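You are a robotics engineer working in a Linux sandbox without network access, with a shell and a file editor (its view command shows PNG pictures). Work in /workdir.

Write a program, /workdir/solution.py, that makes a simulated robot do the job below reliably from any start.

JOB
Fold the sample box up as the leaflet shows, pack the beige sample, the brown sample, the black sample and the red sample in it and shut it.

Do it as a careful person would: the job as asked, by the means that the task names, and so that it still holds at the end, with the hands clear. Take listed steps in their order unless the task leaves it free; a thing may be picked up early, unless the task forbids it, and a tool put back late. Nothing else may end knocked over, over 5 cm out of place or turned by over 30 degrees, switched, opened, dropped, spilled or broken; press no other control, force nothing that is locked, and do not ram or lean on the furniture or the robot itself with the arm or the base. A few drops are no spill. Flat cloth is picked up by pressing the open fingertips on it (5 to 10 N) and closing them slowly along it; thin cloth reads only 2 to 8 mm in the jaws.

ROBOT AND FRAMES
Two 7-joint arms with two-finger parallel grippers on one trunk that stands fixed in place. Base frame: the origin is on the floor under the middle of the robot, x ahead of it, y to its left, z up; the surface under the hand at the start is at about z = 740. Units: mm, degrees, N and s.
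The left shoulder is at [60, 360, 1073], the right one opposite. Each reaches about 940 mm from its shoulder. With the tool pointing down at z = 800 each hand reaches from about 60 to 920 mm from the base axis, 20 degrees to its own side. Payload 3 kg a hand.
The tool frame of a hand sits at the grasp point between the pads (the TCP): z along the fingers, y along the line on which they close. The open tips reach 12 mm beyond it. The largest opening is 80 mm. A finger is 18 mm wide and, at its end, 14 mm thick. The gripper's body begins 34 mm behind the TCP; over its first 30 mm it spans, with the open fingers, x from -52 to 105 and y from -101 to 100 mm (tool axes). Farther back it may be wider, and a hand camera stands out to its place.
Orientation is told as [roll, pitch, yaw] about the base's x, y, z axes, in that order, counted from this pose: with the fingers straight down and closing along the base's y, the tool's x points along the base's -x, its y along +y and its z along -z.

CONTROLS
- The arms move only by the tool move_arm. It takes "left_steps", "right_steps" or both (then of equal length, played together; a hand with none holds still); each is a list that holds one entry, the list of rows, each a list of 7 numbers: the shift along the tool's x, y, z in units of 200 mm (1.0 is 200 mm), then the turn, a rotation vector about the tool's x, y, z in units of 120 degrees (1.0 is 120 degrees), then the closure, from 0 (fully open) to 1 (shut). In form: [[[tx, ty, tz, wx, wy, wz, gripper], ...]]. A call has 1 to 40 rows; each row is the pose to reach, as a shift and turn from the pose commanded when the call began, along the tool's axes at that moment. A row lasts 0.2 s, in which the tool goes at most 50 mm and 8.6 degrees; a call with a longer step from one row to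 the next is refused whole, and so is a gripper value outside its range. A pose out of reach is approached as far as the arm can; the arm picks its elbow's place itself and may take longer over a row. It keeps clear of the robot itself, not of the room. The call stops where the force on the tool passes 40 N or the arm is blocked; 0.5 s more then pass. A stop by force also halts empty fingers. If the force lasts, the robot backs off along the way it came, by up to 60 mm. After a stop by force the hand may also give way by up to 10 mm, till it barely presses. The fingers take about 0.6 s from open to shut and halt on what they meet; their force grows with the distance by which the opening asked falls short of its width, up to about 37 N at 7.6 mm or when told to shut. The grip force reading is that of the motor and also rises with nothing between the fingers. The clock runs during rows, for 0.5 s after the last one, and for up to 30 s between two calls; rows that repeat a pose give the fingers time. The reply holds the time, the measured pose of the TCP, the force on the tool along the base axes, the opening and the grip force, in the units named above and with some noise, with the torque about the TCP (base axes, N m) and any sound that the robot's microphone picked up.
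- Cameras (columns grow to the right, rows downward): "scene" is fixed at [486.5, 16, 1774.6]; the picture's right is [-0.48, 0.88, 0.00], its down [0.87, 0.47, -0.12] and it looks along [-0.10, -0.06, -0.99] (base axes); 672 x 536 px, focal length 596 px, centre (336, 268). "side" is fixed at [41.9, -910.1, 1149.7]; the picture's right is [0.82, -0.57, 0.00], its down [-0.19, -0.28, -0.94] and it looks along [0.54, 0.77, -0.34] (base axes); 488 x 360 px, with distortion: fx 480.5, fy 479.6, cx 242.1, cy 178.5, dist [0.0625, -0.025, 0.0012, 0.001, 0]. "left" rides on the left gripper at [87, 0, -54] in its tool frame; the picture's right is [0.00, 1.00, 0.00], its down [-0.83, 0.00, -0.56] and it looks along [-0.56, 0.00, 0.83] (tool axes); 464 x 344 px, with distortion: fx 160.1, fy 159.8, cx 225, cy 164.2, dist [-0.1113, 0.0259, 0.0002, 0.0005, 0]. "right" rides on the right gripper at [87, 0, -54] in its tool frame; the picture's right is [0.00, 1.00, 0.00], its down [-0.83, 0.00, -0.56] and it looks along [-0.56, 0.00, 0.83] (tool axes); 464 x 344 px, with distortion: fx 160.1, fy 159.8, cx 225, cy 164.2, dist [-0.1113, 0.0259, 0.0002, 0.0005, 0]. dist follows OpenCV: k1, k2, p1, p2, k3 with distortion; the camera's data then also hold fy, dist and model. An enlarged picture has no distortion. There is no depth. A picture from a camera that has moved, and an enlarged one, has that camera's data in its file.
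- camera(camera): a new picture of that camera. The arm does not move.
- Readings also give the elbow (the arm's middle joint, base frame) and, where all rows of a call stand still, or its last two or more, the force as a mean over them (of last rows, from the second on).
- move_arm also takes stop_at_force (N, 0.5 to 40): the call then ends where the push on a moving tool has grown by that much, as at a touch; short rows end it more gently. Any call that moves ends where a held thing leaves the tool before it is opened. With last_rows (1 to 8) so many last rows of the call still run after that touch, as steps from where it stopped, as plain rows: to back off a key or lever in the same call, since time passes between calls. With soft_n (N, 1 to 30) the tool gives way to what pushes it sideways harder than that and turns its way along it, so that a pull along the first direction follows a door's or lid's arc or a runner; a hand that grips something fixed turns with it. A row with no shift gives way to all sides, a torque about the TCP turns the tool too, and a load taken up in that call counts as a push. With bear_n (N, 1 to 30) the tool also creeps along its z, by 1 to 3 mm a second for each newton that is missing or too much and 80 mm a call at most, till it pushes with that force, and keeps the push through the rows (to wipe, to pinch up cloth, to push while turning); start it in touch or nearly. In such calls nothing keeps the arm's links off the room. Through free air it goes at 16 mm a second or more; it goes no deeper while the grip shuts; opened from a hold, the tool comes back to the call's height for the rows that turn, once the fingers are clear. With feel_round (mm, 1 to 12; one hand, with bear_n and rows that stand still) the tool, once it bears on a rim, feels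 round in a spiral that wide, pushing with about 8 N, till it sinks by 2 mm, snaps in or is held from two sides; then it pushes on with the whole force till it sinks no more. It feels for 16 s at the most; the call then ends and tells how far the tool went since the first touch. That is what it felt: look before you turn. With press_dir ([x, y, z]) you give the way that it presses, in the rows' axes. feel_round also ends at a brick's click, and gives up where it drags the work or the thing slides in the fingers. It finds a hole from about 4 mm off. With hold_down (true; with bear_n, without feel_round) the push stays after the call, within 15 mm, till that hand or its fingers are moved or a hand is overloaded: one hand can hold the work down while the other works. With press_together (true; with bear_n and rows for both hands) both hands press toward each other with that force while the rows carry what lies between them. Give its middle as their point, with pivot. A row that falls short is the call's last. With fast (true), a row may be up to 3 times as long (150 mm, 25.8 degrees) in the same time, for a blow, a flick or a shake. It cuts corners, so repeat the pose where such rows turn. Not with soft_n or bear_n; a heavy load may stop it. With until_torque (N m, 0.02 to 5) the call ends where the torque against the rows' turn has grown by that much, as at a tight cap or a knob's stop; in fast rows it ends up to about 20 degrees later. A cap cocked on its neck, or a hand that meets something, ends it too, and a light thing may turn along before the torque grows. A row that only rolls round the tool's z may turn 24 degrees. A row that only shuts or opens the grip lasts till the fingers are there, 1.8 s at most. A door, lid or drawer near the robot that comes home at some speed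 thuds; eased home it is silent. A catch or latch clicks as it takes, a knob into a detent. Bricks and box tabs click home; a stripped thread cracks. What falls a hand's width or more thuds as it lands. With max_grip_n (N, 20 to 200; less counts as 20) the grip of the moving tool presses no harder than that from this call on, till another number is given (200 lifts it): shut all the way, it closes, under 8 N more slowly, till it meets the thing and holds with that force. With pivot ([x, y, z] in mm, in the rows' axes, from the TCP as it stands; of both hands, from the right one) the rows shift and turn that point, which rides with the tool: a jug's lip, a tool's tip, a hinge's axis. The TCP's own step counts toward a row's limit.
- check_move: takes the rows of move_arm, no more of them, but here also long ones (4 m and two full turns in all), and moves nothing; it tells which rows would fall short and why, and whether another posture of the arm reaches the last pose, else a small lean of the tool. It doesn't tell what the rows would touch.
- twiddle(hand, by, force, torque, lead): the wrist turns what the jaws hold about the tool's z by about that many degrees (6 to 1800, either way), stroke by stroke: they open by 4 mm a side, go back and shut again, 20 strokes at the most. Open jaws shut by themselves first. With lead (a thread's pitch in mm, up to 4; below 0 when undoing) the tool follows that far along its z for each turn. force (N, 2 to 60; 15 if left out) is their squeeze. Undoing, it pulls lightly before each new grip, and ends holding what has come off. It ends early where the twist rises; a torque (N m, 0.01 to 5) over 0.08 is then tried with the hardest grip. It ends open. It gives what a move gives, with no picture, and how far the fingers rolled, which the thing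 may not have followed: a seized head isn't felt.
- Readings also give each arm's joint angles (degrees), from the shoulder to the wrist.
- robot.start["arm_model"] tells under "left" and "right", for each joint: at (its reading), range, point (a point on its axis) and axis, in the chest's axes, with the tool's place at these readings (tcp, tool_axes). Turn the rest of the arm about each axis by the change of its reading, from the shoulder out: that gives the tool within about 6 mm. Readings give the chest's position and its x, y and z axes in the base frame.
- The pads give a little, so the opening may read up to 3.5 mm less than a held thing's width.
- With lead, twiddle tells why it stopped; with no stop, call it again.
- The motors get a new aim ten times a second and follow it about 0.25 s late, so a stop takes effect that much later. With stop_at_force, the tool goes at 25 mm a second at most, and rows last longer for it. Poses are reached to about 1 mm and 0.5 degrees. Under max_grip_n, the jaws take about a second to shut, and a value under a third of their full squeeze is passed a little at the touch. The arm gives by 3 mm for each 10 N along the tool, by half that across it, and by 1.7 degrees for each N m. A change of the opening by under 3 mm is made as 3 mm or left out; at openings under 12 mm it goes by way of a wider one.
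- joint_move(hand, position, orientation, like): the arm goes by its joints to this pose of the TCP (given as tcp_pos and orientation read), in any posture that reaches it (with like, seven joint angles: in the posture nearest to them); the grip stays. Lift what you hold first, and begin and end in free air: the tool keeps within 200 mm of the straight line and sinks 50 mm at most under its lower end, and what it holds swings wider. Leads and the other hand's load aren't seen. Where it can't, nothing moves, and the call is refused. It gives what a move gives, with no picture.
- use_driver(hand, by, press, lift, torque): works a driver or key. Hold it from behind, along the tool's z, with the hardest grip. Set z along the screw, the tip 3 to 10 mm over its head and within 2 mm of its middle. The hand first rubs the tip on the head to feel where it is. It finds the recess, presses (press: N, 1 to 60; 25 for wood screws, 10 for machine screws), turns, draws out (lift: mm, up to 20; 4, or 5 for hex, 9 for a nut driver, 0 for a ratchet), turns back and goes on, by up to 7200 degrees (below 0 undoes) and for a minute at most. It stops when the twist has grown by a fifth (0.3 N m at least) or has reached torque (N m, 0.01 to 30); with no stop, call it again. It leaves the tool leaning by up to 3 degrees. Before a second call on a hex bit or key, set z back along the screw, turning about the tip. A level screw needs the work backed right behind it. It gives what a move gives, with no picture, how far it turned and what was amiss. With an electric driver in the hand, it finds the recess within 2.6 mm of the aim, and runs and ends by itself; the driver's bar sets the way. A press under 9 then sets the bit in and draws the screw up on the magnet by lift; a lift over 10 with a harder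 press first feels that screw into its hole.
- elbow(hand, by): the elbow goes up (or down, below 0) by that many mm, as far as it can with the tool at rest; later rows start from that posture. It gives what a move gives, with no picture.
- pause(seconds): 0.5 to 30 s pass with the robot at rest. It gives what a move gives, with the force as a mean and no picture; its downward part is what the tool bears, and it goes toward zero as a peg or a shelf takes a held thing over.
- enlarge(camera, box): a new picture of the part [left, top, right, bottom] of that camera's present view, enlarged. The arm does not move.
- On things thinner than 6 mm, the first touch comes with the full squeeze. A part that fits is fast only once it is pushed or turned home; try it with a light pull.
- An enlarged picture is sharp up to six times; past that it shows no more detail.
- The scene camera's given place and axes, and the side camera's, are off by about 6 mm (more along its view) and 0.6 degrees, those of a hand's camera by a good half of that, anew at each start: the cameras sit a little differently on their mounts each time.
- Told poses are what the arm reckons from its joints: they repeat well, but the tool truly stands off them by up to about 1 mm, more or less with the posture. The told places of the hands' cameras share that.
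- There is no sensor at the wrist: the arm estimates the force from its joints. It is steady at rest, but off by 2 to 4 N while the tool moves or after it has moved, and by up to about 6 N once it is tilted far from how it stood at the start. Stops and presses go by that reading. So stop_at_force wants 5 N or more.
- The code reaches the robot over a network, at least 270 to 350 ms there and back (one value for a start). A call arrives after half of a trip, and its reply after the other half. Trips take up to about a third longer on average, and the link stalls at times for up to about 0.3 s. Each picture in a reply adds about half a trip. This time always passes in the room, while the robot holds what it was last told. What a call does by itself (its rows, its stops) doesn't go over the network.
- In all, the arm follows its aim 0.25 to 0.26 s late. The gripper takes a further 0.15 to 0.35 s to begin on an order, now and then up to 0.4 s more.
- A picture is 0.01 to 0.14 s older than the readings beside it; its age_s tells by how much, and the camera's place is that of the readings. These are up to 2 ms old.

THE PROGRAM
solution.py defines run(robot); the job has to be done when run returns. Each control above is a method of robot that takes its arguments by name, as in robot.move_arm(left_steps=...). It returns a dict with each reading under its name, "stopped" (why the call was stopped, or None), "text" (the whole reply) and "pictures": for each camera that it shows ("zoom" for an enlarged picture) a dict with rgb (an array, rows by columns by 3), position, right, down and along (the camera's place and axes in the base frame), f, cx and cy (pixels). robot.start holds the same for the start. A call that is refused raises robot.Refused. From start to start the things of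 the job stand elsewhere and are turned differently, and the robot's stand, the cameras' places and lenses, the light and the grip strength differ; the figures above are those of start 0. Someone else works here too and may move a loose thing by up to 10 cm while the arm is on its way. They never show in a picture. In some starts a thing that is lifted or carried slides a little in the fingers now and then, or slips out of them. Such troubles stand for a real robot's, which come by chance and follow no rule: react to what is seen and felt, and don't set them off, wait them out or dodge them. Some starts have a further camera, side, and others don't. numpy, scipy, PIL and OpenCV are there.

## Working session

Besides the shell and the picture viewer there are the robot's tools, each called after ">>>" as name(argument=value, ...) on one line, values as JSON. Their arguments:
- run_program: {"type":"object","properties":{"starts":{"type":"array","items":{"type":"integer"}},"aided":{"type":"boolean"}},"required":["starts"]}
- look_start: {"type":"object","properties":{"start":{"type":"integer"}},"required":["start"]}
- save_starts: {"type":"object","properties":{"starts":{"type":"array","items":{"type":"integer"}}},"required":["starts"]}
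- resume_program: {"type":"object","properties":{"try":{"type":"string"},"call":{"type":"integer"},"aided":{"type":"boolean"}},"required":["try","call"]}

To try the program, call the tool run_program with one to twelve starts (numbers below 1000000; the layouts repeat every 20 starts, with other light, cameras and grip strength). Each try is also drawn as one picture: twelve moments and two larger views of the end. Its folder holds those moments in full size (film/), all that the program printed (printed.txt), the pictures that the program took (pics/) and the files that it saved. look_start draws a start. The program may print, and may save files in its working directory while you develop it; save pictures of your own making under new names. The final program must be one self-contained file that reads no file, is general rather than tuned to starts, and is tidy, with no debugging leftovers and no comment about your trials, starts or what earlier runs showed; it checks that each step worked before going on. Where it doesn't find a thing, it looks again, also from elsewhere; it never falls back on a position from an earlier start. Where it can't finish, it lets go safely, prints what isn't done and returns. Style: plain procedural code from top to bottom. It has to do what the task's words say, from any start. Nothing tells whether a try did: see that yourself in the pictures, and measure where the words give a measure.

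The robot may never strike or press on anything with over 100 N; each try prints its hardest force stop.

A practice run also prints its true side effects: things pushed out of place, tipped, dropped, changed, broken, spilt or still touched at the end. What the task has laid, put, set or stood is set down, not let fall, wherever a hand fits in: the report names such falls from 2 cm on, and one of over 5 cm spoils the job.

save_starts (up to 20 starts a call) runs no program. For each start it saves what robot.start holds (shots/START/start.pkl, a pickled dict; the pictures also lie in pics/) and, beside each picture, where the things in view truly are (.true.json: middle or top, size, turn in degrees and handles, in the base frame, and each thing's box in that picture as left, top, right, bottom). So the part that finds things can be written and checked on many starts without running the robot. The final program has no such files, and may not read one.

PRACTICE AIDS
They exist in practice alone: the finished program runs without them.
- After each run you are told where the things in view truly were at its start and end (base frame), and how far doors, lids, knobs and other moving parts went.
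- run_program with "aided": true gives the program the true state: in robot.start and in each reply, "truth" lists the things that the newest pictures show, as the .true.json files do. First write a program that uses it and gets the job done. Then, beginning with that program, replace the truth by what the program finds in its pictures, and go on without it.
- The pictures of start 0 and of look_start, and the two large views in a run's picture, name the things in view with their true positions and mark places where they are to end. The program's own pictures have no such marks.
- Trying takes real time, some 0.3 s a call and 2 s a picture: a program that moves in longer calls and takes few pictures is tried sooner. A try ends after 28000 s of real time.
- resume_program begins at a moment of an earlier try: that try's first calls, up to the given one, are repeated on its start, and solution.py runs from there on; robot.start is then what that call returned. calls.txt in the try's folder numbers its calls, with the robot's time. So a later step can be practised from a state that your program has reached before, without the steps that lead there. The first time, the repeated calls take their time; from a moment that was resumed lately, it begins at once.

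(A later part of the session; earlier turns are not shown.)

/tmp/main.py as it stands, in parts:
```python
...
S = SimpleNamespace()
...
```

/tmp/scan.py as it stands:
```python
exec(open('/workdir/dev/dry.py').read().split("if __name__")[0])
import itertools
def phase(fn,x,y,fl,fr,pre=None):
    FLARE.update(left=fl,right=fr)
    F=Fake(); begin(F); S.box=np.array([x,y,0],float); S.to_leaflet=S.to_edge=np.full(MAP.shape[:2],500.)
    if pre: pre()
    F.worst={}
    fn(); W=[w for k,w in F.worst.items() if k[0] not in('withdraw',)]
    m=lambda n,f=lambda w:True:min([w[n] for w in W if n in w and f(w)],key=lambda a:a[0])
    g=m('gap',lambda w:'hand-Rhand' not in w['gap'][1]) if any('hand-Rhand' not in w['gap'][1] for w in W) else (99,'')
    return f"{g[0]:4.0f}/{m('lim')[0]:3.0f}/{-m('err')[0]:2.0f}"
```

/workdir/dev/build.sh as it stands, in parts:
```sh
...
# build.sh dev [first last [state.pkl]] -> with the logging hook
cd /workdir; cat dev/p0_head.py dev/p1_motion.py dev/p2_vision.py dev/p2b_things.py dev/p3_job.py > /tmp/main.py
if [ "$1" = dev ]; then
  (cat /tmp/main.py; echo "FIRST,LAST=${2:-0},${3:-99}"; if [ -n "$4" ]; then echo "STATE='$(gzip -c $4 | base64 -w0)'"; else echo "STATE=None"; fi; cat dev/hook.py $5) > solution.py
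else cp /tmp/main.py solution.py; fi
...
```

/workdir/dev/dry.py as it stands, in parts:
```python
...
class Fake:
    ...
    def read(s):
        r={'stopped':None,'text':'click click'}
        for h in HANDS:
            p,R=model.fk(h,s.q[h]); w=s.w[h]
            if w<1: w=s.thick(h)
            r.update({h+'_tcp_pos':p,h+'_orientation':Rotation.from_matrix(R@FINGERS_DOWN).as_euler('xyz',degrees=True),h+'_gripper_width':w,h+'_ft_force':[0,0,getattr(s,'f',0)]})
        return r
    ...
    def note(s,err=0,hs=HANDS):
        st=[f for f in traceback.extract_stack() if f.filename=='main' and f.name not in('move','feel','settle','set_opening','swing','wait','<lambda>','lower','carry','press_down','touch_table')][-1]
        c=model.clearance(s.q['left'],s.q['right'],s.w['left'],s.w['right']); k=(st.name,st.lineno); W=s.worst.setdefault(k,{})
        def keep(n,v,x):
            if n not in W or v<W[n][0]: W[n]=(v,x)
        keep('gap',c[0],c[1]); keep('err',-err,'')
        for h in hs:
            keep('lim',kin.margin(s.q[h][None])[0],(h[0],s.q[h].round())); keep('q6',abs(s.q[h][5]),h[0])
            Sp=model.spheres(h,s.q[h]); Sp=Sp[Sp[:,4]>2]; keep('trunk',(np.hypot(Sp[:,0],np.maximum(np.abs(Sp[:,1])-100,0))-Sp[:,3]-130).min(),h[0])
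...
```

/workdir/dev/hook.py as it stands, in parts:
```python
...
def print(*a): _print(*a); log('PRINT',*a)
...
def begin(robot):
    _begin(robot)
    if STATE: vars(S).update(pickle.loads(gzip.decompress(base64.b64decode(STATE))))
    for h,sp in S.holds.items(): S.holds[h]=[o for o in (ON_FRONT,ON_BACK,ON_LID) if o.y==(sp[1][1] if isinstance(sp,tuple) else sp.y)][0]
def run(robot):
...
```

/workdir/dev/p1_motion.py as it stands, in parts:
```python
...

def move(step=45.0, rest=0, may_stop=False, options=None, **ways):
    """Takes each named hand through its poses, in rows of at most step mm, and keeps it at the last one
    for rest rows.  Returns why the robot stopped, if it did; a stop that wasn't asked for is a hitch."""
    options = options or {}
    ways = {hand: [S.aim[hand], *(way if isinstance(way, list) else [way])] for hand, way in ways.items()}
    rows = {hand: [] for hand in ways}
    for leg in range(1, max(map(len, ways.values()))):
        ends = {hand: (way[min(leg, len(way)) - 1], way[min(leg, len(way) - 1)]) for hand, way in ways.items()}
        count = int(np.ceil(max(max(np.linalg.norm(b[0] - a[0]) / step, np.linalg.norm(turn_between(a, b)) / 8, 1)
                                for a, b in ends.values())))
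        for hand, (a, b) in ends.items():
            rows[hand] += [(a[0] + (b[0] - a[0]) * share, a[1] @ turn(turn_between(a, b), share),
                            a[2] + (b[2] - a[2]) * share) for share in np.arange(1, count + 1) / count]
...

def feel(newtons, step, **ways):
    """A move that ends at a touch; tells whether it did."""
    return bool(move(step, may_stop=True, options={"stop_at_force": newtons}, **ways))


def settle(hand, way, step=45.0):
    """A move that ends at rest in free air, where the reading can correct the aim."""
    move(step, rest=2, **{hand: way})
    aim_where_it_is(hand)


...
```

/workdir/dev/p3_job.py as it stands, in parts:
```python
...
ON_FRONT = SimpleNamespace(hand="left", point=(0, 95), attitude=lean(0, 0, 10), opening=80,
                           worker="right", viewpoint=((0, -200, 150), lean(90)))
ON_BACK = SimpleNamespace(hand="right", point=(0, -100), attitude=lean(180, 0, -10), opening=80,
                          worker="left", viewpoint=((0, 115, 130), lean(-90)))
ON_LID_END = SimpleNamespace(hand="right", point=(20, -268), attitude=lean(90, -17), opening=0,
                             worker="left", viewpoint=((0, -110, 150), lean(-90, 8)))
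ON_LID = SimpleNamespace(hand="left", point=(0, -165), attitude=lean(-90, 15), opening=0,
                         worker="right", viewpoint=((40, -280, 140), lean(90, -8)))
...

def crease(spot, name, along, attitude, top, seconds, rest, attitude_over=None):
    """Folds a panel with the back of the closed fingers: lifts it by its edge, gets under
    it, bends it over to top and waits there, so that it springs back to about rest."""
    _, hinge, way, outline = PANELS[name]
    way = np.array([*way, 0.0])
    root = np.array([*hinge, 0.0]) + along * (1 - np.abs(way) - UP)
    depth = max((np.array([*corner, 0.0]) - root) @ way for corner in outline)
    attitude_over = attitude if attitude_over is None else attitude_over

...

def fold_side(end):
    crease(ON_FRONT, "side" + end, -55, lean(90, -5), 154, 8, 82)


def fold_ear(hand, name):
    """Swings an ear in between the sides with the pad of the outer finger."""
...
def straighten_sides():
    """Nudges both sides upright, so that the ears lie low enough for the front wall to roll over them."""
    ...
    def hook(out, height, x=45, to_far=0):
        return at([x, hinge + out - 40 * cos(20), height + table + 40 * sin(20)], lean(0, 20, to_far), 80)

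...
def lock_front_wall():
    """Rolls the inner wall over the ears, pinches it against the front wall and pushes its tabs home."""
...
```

```bash
cd /workdir && python3 - <<'E'
import re,ast
# refactor: move(step, ..., hand=way) -> move(hand, way, step, ...)
def refactor(path):
    s=open(path).read(); tree=ast.parse(s); lines=s.split('\n'); off=[0]
    for l in lines: off.append(off[-1]+len(l)+1)
    edits=[]
    for n in ast.walk(tree):
        if isinstance(n,ast.Call) and isinstance(n.func,ast.Name) and n.func.id in('move','feel'):
            seg=lambda x: ast.get_source_segment(s,x)
            ways=[];kw=[];skip=False
            for k in n.keywords:
                if k.arg in('left','right'): ways.append((f'"{k.arg}"',seg(k.value)))
                elif k.arg is None:
                    if isinstance(k.value,ast.Dict): ways.append((seg(k.value.keys[0]),seg(k.value.values[0])))
                    elif isinstance(k.value,ast.DictComp):
                        t=seg(k.value.value); ways+=[(f'"{h}"',t.replace('hand',f'"{h}"')) for h in('left','right')]
                    else: skip=True
                elif k.arg=='options': kw+=[f'{a.value}={seg(b)}' for a,b in zip(k.value.keys,k.value.values)]
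                else: kw.append(f'{k.arg}={seg(k.value)}')
            if skip: continue
            pos=[seg(a) for a in n.args]
            if n.func.id=='feel': new=f'feel({ways[0][0]}, {ways[0][1]}, {pos[1]}, {pos[0]})'
            elif len(ways)==1: new='move('+', '.join([*ways[0],*pos,*kw])+')'
            else: new='move_both('+', '.join([ways[0][1],ways[1][1],*pos,*kw])+')'
            edits.append((off[n.lineno-1]+n.col_offset,off[n.end_lineno-1]+n.end_col_offset,new))
    for a,b,new in sorted(edits,reverse=True): s=s[:a]+new+s[b:]
    open(path,'w').write(s)
refactor('dev/p1_motion.py'); refactor('dev/p3_job.py')
p='dev/p1_motion.py'; s=open(p).read()
s=s.replace("def move(step=45.0, rest=0, may_stop=False, options=None, **ways):","def play(ways, step=45.0, rest=0, may_stop=False, **options):").replace("    options = options or {}\n","")
a=s.index('def feel('); b=s.index('def settle(')
s=s[:a]+'''def move(hand, way, step=45.0, **options):
    return play({hand: way}, step, **options)


def move_both(left, right, step=45.0, **options):
    return play({"left": left, "right": right}, step, **options)


def feel(hand, way, step, newtons):
    """A move that ends at a touch; tells whether it did."""
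    return bool(move(hand, way, step, may_stop=True, stop_at_force=newtons))


'''+s[b:]
open(p,'w').write(s)
p='dev/p3_job.py'; s=open(p).read()
a=s.index('def crease('); b=s.index('def fold_side(')
s=s[:a]+s[a:b].replace('"right"','hand')+s[b:]
open(p,'w').write(s)
for p in ('dev/hook.py','dev/dry.py'):
    s=open(p).read().replace("not in('move',","not in('move','play','move_both',"); open(p,'w').write(s)
p='dev/hook.py'; s=open(p).read()
s=s.replace("if o.y==(sp[1][1] if isinstance(sp,tuple) else sp.y)","if o.point[1]==(sp.y if hasattr(sp,'y') else sp.point[1])").replace("(ON_FRONT,ON_BACK,ON_LID)","(ON_FRONT,ON_BACK,ON_LID,ON_LID_END)"); open(p,'w').write(s)
E
cat > /tmp/s1.py <<'E'
exec(open('/tmp/scan.py').read())
def sp(): S.springy={'lid'}; S.bends['back wall']=0
PH={'sideF':lambda:fold_side('+'),'sideN':lambda:fold_side('-'),'ebN':lambda:fold_ear('right','back ear-'),'ebF':lambda:fold_ear('right','back ear+'),'efN':lambda:fold_ear('left','front ear-'),'efF':lambda:fold_ear('left','front ear+'),
'front':lambda:(straighten_sides(),lock_front_wall()),'wN':fold_near_wing,'wF':fold_far_wing,'flap':fold_flap,'back':raise_back_wall,'shut':shut_lid}
for n in sys.argv[1:]:
  for x in (360,430,520,645):
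    print(n,x,*[' |'+''.join(phase(PH[n],x,-20,fl,fr) for fr in (35,70,100)) for fl in (35,70,100)],flush=True)
E
(python3 /tmp/s1.py sideF sideN ebN ebF efN efF > /tmp/a.txt &  python3 /tmp/s1.py front wN wF flap back shut > /tmp/b.txt; wait); cat /tmp/a.txt /tmp/b.txt
```

```text
sideF 360  | 180/  6/ 0 186/ 10/ 0 186/ 11/ 0  | 186/  6/ 0 186/ 10/ 0 186/ 11/ 0  | 186/  6/ 0 186/ 10/ 0 186/ 11/ 0
sideF 430  | 185/ 17/ 0 186/ 20/ 0 186/ 22/ 0  | 186/ 17/ 0 186/ 20/ 0 186/ 22/ 0  | 186/ 17/ 0 186/ 20/ 0 186/ 22/ 0
sideF 520  | 186/ 33/ 0 186/ 35/ 0 186/ 26/ 0  | 186/ 33/ 0 186/ 35/ 0 186/ 26/ 0  | 186/ 33/ 0 186/ 34/ 0 186/ 26/ 0
sideF 645  |  17/ 22/ 0  23/ 16/ 0 186/  9/ 0  |  17/ 22/ 0  23/ 16/ 0 186/  9/ 0  |  17/ 22/ 0  23/ 16/ 0 186/  9/ 0
sideN 360  | 180/  1/ 0 186/  8/ 0 186/  8/ 0  | 186/  1/ 0 186/  8/ 0 186/  8/ 0  | 186/  1/ 0 186/  8/ 0 186/  8/ 0
sideN 430  | 185/  8/ 0 186/ 14/ 0 186/ 14/ 0  | 186/  8/ 0 186/ 14/ 0 186/ 14/ 0  | 186/  8/ 0 186/ 14/ 0 186/ 14/ 0
sideN 520  | 186/ 19/ 0 186/ 22/ 0 186/ 25/ 0  | 186/ 19/ 0 186/ 22/ 0 186/ 25/ 0  | 186/ 19/ 0 186/ 22/ 0 186/ 25/ 0
sideN 645  | 184/ 38/ 0 186/ 41/ 0 186/ 37/ 0  | 186/ 34/ 0 186/ 34/ 0 186/ 34/ 0  | 186/ 25/ 0 186/ 25/ 0 186/ 25/ 0
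ebN 360  | 180/  0/53 186/  0/326 186/  3/ 0  | 186/  0/53 186/  0/326 186/  3/ 0  | 186/  0/53 186/  0/326 186/  3/ 0
ebN 430  | 185/  4/ 0 186/  0/401 186/ 12/ 0  | 186/  4/ 0 186/  0/401 186/ 12/ 0  | 186/  4/ 0 186/  0/401 186/ 12/ 0
ebN 520  | 186/ 17/ 0 186/ 21/ 0 186/ 24/ 0  | 186/ 17/ 0 186/ 21/ 0 186/ 24/ 0  | 186/ 17/ 0 186/ 21/ 0 186/ 24/ 0
ebN 645  | 184/ 39/ 0 186/ 42/ 0 186/ 33/ 0  | 186/ 34/ 0 186/ 34/ 0 186/ 33/ 0  | 186/ 25/ 0 186/ 25/ 0 186/ 25/ 0
ebF 360  |  66/  6/ 0 186/ 10/ 0 186/ 11/ 0  |  66/  6/ 0 186/ 10/ 0 186/ 11/ 0  |  66/  6/ 0 186/ 10/ 0 186/ 11/ 0
ebF 430  |  76/ 17/ 0 186/ 20/ 0 186/ 22/ 0  |  76/ 17/ 0 186/ 20/ 0 186/ 22/ 0  |  76/ 17/ 0 186/ 20/ 0 186/ 22/ 0
ebF 520  | 186/ 33/ 0 186/ 36/ 0 186/ 34/ 0  | 186/ 33/ 0 186/ 36/ 0 186/ 34/ 0  | 186/ 33/ 0 186/ 34/ 0 186/ 34/ 0
ebF 645  |  78/ 38/ 0 186/ 29/ 0 186/ 22/ 0  |  78/ 34/ 0 186/ 29/ 0 186/ 22/ 0  |  78/ 25/ 0 186/ 25/ 0 186/ 22/ 0
efN 360  | 226/  1/ 0 226/  1/ 0 226/  1/ 0  | 226/  0/286 226/  0/286 226/  0/286  | 226/  8/ 0 226/  8/ 0 226/  8/ 0
efN 430  | 231/  8/ 0 231/  8/ 0 231/  8/ 0  | 231/ 13/ 0 231/ 13/ 0 231/ 13/ 0  | 231/ 16/ 0 231/ 16/ 0 231/ 16/ 0
efN 520  | 233/ 21/ 0 233/ 21/ 0 233/ 21/ 0  | 233/ 25/ 0 233/ 25/ 0 233/ 25/ 0  | 233/ 28/ 0 233/ 28/ 0 233/ 28/ 0
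efN 645  | 239/ 43/ 0 239/ 43/ 0 239/ 33/ 0  | 239/ 42/ 0 239/ 42/ 0 239/ 33/ 0  | 239/ 30/ 0 239/ 30/ 0 239/ 30/ 0
efF 360  | 226/ 10/ 0 226/ 14/ 0 226/ 17/ 0  | 226/ 10/ 0 226/ 14/ 0 226/ 17/ 0  | 226/ 10/ 0 226/ 14/ 0 226/ 17/ 0
efF 430  | 231/ 20/ 0 231/ 25/ 0 231/ 26/ 0  | 231/ 20/ 0 231/ 25/ 0 231/ 26/ 0  | 231/ 20/ 0 231/ 25/ 0 231/ 26/ 0
efF 520  | 233/ 35/ 0 233/ 38/ 0 233/ 40/ 0  | 233/ 35/ 0 233/ 38/ 0 233/ 40/ 0  | 233/ 32/ 0 233/ 32/ 0 233/ 32/ 0
efF 645  | 239/ 36/ 0 239/ 36/ 0 239/ 33/ 0  | 239/ 27/ 0 239/ 27/ 0 239/ 27/ 0  | 239/ 20/ 0 239/ 20/ 0 239/ 20/ 0
front 360  | 226/ 10/ 0 226/ 12/ 0 226/ 12/ 0  | 226/ 10/ 0 226/ 14/ 0 226/ 15/ 0  | 226/ 10/ 0 226/ 14/ 0 226/ 17/ 0
front 430  | 231/ 19/ 0 231/ 19/ 0 231/ 19/ 0  | 231/ 20/ 0 231/ 23/ 0 231/ 23/ 0  | 231/ 20/ 0 231/ 25/ 0 231/ 26/ 0
front 520  | 233/ 32/ 0 233/ 32/ 0 233/ 32/ 0  | 233/ 35/ 0 233/ 35/ 0 233/ 35/ 0  | 233/ 22/ 0 233/ 22/ 0 233/ 22/ 0
front 645  | 239/ 37/ 0 239/ 37/ 0 239/ 33/ 0  | 239/ 25/ 0 239/ 25/ 0 239/ 25/ 0  | 239/ 14/ 0 239/ 14/ 0 239/ 14/ 0
wN 360  | -27/  6/ 0  42/  7/ 0 132/  9/ 0  | -27/  6/ 0  42/  7/ 0 132/  9/ 0  | -27/  6/ 0  42/  7/ 0 132/  9/ 0
wN 430  | -37/ 18/ 0  35/ 19/ 0 132/ 21/ 0  | -37/ 18/ 0  35/ 19/ 0 132/ 21/ 0  | -37/ 18/ 0  35/ 19/ 0 132/ 21/ 0
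wN 520  | -18/ 33/ 0  18/ 35/ 0  33/ 35/ 0  | -18/ 33/ 0  18/ 34/ 0  33/ 34/ 0  | -18/ 25/ 0  18/ 25/ 0  33/ 25/ 0
wN 645  | -22/ 29/ 0  -3/ 29/ 0  16/ 24/ 0  | -22/ 22/ 0  -3/ 22/ 0  16/ 22/ 0  | -22/ 15/ 0  -3/ 15/ 0  16/ 15/ 0
wF 360  |  26/  8/ 0  83/ 11/ 0  83/ 13/ 0  |  26/  8/ 0  83/ 11/ 0  83/ 13/ 0  |  26/  8/ 0  83/ 11/ 0  83/ 13/ 0
wF 430  |  30/ 20/ 0  83/ 23/ 0  83/ 25/ 0  |  30/ 20/ 0  83/ 23/ 0  83/ 25/ 0  |  30/ 20/ 0  83/ 23/ 0  83/ 25/ 0
wF 520  |  25/ 37/ 0  83/ 39/ 0  83/ 30/ 0  |  25/ 32/ 0  83/ 32/ 0  83/ 30/ 0  |  25/ 21/ 0  83/ 21/ 0  83/ 21/ 0
wF 645  |  14/ 26/ 0  83/ 26/ 0  83/ 16/ 0  |  14/ 18/ 0  83/ 18/ 0  83/ 16/ 0  |  14/  9/ 0  83/  9/ 0  83/  9/ 0
flap 360  |  73/  8/ 0  83/ 11/ 0  83/ 13/ 0  |  73/  8/ 0  83/ 11/ 0  83/ 13/ 0  |  73/  8/ 0  83/ 11/ 0  83/ 13/ 0
flap 430  |  75/ 20/ 0  83/ 23/ 0  83/ 25/ 0  |  75/ 20/ 0  83/ 23/ 0  83/ 25/ 0  |  75/ 20/ 0  83/ 23/ 0  83/ 25/ 0
flap 520  |  83/ 37/ 0  83/ 39/ 0  83/ 37/ 0  |  83/ 32/ 0  83/ 32/ 0  83/ 32/ 0  |  83/ 21/ 0  83/ 21/ 0  83/ 21/ 0
flap 645  |  83/ 26/ 0  83/ 26/ 0  83/ 26/ 0  |  83/ 18/ 0  83/ 18/ 0  83/ 18/ 0  |  83/  9/ 0  83/  9/ 0  83/  9/ 0
back 360  | -27/  1/ 0 -27/  4/ 0 -27/  6/ 0  |  67/  1/ 0  67/  4/ 0  67/  6/ 0  |  67/  1/ 0  67/  4/ 0  67/  6/ 0
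back 430  |   3/ 13/ 0   3/ 15/ 0   3/ 17/ 0  |  67/ 13/ 0  67/ 15/ 0  67/ 17/ 0  |  67/ 13/ 0  67/ 15/ 0  67/ 17/ 0
back 520  |   6/ 29/ 0   6/ 30/ 0   6/ 21/ 0  |  55/ 29/ 0  55/ 30/ 0  55/ 21/ 0  |  67/ 22/ 0  67/ 22/ 0  67/ 21/ 0
back 645  |  -0/ 31/ 0  -0/ 26/ 0  -0/ 14/ 0  |  28/ 21/ 0  28/ 21/ 0  28/ 14/ 0  |  40/ 12/ 0  40/ 12/ 0  40/ 12/ 0
shut 360  | -53/  7/ 0  93/  4/ 0  93/  4/ 0  | 114/  7/ 0 215/  4/ 0 215/  4/ 0  | 114/  7/ 0 215/  4/ 0 215/  4/ 0
shut 430  |  73/ 13/ 0  73/ 15/ 0  73/ 18/ 0  | 192/ 13/ 0 192/ 15/ 0 192/ 18/ 0  | 192/ 13/ 0 192/ 15/ 0 192/ 18/ 0
shut 520  | 102/ 29/ 0 124/ 31/ 0 124/ 27/ 0  | 174/ 29/ 0 174/ 31/ 0 174/ 27/ 0  | 174/ 26/ 0 174/ 26/ 0 174/ 26/ 0
shut 645  | 106/ 44/ 0 126/ 34/ 0 126/ 22/ 0  | 189/ 29/ 0 189/ 29/ 0 189/ 22/ 0  | 189/ 16/ 0 189/ 16/ 0 189/ 16/ 0
```

```bash
cd /workdir && ls dev && wc -l dev/p*.py && cat dev/p0_head.py dev/p1_motion.py
```

```text
build.sh
chk.py
dry.py
e1.py
e2.py
e3.py
e4_shut.py
e5.py
hook.py
kin.py
lib.py
mk.sh
model.py
off.py
ov.py
p0_head.py
p1_motion.py
p2_vision.py
p2b_things.py
p3_job.py
pol.py
res.sh
st1.py
sum.sh
tops.py
view.py
   93 dev/p0_head.py
  175 dev/p1_motion.py
  233 dev/p2_vision.py
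  135 dev/p2b_things.py
  620 dev/p3_job.py
   24 dev/pol.py
 1280 total
"""Fold the sample box, pack the four samples in it and shut it.

Places on the box are given in its own frame: the origin lies on the table under the middle of its
floor, Y points to the front wall (the robot's left) and X away from the robot.  Lengths are in mm,
angles in degrees.  A hand's pose is (TCP position, tool axes, opening) in the base frame.
"""
from types import SimpleNamespace

import cv2
import numpy as np
from scipy.optimize import least_squares, linear_sum_assignment
from scipy.spatial.transform import Rotation

HANDS = ("left", "right")
COLOURS = ("beige", "brown", "black", "red")
TABLE = 740.0
UP = np.array([0.0, 0.0, 1.0])
FINGERS_DOWN = np.diag([-1.0, 1.0, -1.0])
SHOULDER = {"left": np.array([60.0, 360.0]), "right": np.array([60.0, -360.0])}
SAMPLE = (66.0, 45.0, 18.0)
CARD = 2.6
HOLD_FORCE = 28.0
GRIP_HEIGHT = 4.0
WORK_X, WORK_Y = 520.0, -20.0
BASE = (0.0, 0.0, 0.0)

# The panels of the blank, parents first: parent, a point on the hinge, the way the panel points
# from its hinge, and its outline.  A name ending in + or - is the far or the near one of a pair.
PANELS = {}
for name, parent, hinge, way, half in (
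        ("floor", None, (0, 0), (0, 1), [(86.6, -81.6), (86.6, 81.6)]),
        ("front wall", "floor", (0, 81.6), (0, 1), [(88.2, 81.6), (88.2, 128.5)]),
        ("wall top", "front wall", (0, 128.5), (0, 1), [(84, 128.5), (84, 135.3)]),
        ("inner wall", "wall top", (0, 135.3), (0, 1), [(83.5, 135.3), (80.3, 180.4)]),
        ("back wall", "floor", (0, -81.6), (0, -1), [(86.2, -128.6), (86.2, -81.6)]),
        ("lid", "back wall", (0, -128.6), (0, -1), [(81.8, -281.7), (81.8, -128.6)]),
        ("flap", "lid", (0, -281.7), (0, -1), [(65.3, -319.8), (77, -281.7)])):
    PANELS[name] = (parent, hinge, way, half + [(-x, y) for x, y in half[::-1]])
for sign, end in ((1, "+"), (-1, "-")):
    for name, parent, hinge, way, outline in (
            ("side", "floor", (86.6, 0), (1, 0), [(86.6, -78.2), (133.4, -78.2), (133.4, 78.2), (86.6, 78.2)]),
            ("back ear", "side" + end, (0, -78.2), (0, -1),
             [(89.7, -132), (121, -132), (131.3, -112.5), (131.3, -78.2), (89.7, -78.2)]),
            ("front ear", "side" + end, (0, 78.2), (0, 1),
             [(89.7, 78.2), (131.3, 78.2), (131.3, 118), (121, 137.8), (89.7, 137.8)]),
            ("tab", "inner wall", (0, 180.4), (0, 1), [(30, 180.4), (64, 180.4), (62, 183.6), (32, 183.6)]),
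            ("wing", "lid", (81.8, 0), (1, 0),
             [(81.8, -275), (120.3, -258.5), (120.3, -176.5), (112.5, -160.5), (103, -146.5), (93, -137.5),
              (81.8, -134)])):
        PANELS[name + end] = (parent, (sign * hinge[0], hinge[1]), (sign * way[0], way[1]),
                              [(sign * x, y) for x, y in outline][::sign])

# What the program knows at the moment; run() fills it in.
S = SimpleNamespace()


class Hitch(Exception):
    """A step went wrong; it may be tried again."""


class GiveUp(Exception):
    """A step failed and could not be put right."""


def sin(degrees):
    return np.sin(np.radians(degrees))


def cos(degrees):
    return np.cos(np.radians(degrees))


def turn(axis, degrees):
    return Rotation.from_rotvec(np.radians(degrees) * np.asarray(axis, float)).as_matrix()


def wrap(degrees, lowest=-180.0, span=360.0):
    return (degrees - lowest) % span + lowest


def place(points, frame):
    """Points of a frame (x, y, yaw) that lies on the table, in the base frame."""
    return np.asarray(points, float) @ turn(UP, frame[2]).T + [frame[0], frame[1], TABLE]


def within(points, frame):
    """Points of the base frame, in a frame (x, y, yaw) that lies on the table."""
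    return (np.asarray(points, float) - [frame[0], frame[1], TABLE]) @ turn(UP, frame[2])


def grid(xs, ys, z=0.0):
    x, y = np.meshgrid(xs, ys, indexing="ij")
    return np.stack([x, y, np.full(x.shape, float(z))], -1)


# ---------------------------------------------------------------- moving the hands

def lean(yaw, to_front=0.0, to_far=0.0):
    """A hand that points down, turned by yaw (at 0 it closes along Y, its camera toward -X), with its
    wrist leaning toward +Y and toward +X."""
    return turn([1, 0, 0], -to_front) @ turn([0, 1, 0], to_far) @ turn(UP, yaw)


def at(tip, attitude, opening=0.0, frame=None):
    """The pose that has the middle of the fingertips at a point of the box's frame, or of another."""
    frame = S.box if frame is None else frame
    axes = turn(UP, frame[2]) @ attitude @ FINGERS_DOWN
    return place(tip, frame) - 12 * axes[:, 2], axes, opening


def measured(hand, reading=None):
    reading = reading or S.reading
    axes = Rotation.from_euler("xyz", reading[hand + "_orientation"], degrees=True).as_matrix() @ FINGERS_DOWN
    return np.array(reading[hand + "_tcp_pos"], float), axes, reading[hand + "_gripper_width"]


def tip_of(hand):
    position, axes, _ = measured(hand)
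    return within(position + 12 * axes[:, 2], S.box)


def width(hand):
    return S.reading[hand + "_gripper_width"]


def force(hand):
    return np.array(S.reading[hand + "_ft_force"], float)


def aim_where_it_is(hand):
    S.aim[hand] = (*measured(hand)[:2], S.aim[hand][2])


def shifted(hand, by=(0, 0, 0), opening=None):
    position, axes, now = S.aim[hand]
    return position + by, axes, now if opening is None else opening


def raised(hand, height, opening=None):
    """The hand's pose, lifted till its tips are at least that high."""
    return shifted(hand, UP * max(0.0, TABLE + height + 12 - S.aim[hand][0][2]), opening)


def turn_between(a, b):
    return Rotation.from_matrix(a[1].T @ b[1]).as_rotvec(degrees=True)


def play(ways, step=45.0, rest=0, may_stop=False, **options):
    """Takes each named hand through its poses, in rows of at most step mm, and keeps it at the last one
    for rest rows.  Returns why the robot stopped, if it did; a stop that wasn't asked for is a hitch."""
    ways = {hand: [S.aim[hand], *(way if isinstance(way, list) else [way])] for hand, way in ways.items()}
    rows = {hand: [] for hand in ways}
    for leg in range(1, max(map(len, ways.values()))):
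        ends = {hand: (way[min(leg, len(way)) - 1], way[min(leg, len(way) - 1)]) for hand, way in ways.items()}
        count = int(np.ceil(max(max(np.linalg.norm(b[0] - a[0]) / step, np.linalg.norm(turn_between(a, b)) / 8, 1)
                                for a, b in ends.values())))
        for hand, (a, b) in ends.items():
            rows[hand] += [(a[0] + (b[0] - a[0]) * share, a[1] @ turn(turn_between(a, b), share),
                            a[2] + (b[2] - a[2]) * share) for share in np.arange(1, count + 1) / count]
    for hand in ways:
        rows[hand] += rows[hand][-1:] * rest
        S.holds.pop(hand, None)
    for first in range(0, len(rows[hand]), 40):
        steps = {hand + "_steps": [[[*map(float, (row[0] - S.aim[hand][0]) @ S.aim[hand][1] / 200),
                                     *map(float, turn_between(S.aim[hand], row) / 120),
                                     float(np.clip(1 - row[2] / 80, 0, 1))] for row in rows[hand][first:first + 40]]]
                 for hand in ways}
        S.reading = S.robot.move_arm(**steps, **options)
        stopped = S.reading["stopped"]
        S.clicks += S.reading["text"].count("click")
        for hand in ways:
            S.aim[hand] = rows[hand][first:first + 40][-1]
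            if stopped or "bear_n" in options:
                aim_where_it_is(hand)
        if stopped:
            break
    if stopped and "passed its limit" in stopped:
        for hand in HANDS:
            aim_where_it_is(hand)
        for hand, spot in list(S.holds.items()):
            press_down(hand, spot)
    if stopped and not may_stop:
        raise Hitch(stopped)
    return stopped


def move(hand, way, step=45.0, **options):
    return play({hand: way}, step, **options)


def move_both(left, right, step=45.0, **options):
    return play({"left": left, "right": right}, step, **options)


def feel(hand, way, step, newtons):
    """A move that ends at a touch; tells whether it did."""
    return bool(move(hand, way, step, may_stop=True, stop_at_force=newtons))


def settle(hand, way, step=45.0):
    """A move that ends at rest in free air, where the reading can correct the aim."""
    move(hand, way, step, rest=2)
    aim_where_it_is(hand)


def wait(seconds):
    S.reading = S.robot.pause(seconds=seconds)


def set_opening(hand, opening):
    move(hand, shifted(hand, opening=opening))


FLARE = {"left": 35, "right": 35}


def swing(hand, pose):
    """Goes to a pose in free air by the joints, into the posture with the elbow a little outward."""
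    flare = FLARE[hand]
    position, axes, opening = pose
    mirror = -1 if hand == "left" else 1
    out = position[:2] - SHOULDER[hand]
    bearing = mirror * np.degrees(np.arctan2(out[1], out[0]))
    yaw = wrap(mirror * np.degrees(np.arctan2(-axes[1, 0], -axes[0, 0])), -110)
    posture = [bearing - 0.7 * flare, 35, flare, 120, -0.7 * flare, 35, bearing - yaw + 0.6 * flare]
    try:
        S.reading = S.robot.joint_move(
            hand=hand, position=[float(v) for v in position], like=[float(v) for v in posture],
            orientation=Rotation.from_matrix(axes @ FINGERS_DOWN).as_euler("xyz", degrees=True).tolist())
    except S.robot.Refused as refusal:
        raise Hitch(str(refusal))
    aim_where_it_is(hand)
    if S.reading["stopped"]:
        raise Hitch(S.reading["stopped"])
    if abs(opening - S.aim[hand][2]) > 1:
        set_opening(hand, opening)


def press_down(hand, spot, ease=(0, 0, 0)):
    """Bears on the card and keeps that push while the other hand works."""
    down = (-UP @ S.aim[hand][1]).tolist()
    move(hand, shifted(hand, ease), rest=3, bear_n=HOLD_FORCE, hold_down=True, press_dir=down)
    S.holds[hand] = spot


def withdraw(hand):
    """Takes a hand off the work and to its waiting place on its own side."""
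    if 2 < width(hand) < 25 and S.aim[hand][2] < 1:
        set_opening(hand, 34)
    if tip_of(hand)[2] < 100:
        move(hand, shifted(hand, -40 * S.aim[hand][1][:, 2]), rest=1, may_stop=True)
        aim_where_it_is(hand)
    position, axes, opening = raised(hand, 230 if "lid" in S.springy else 130)
    waiting = np.array([np.clip(S.box[0], 470, 560), 270 if hand == "left" else -420, position[2]])
    move(hand, [(position, axes, opening), (waiting, axes, opening)], may_stop=True)
    aim_where_it_is(hand)


def attempt(what, step, *arguments, tries=3):
    """Runs a step till it works, clearing the hands after each hitch."""
    for _ in range(tries):
        try:
            return step(*arguments)
        except Hitch as hitch:
            print(f"{what}: {hitch}")
            for hand in sorted(HANDS, key=lambda hand: hand in S.holds):
                withdraw(hand)
    raise GiveUp(f"could not {what}")
```

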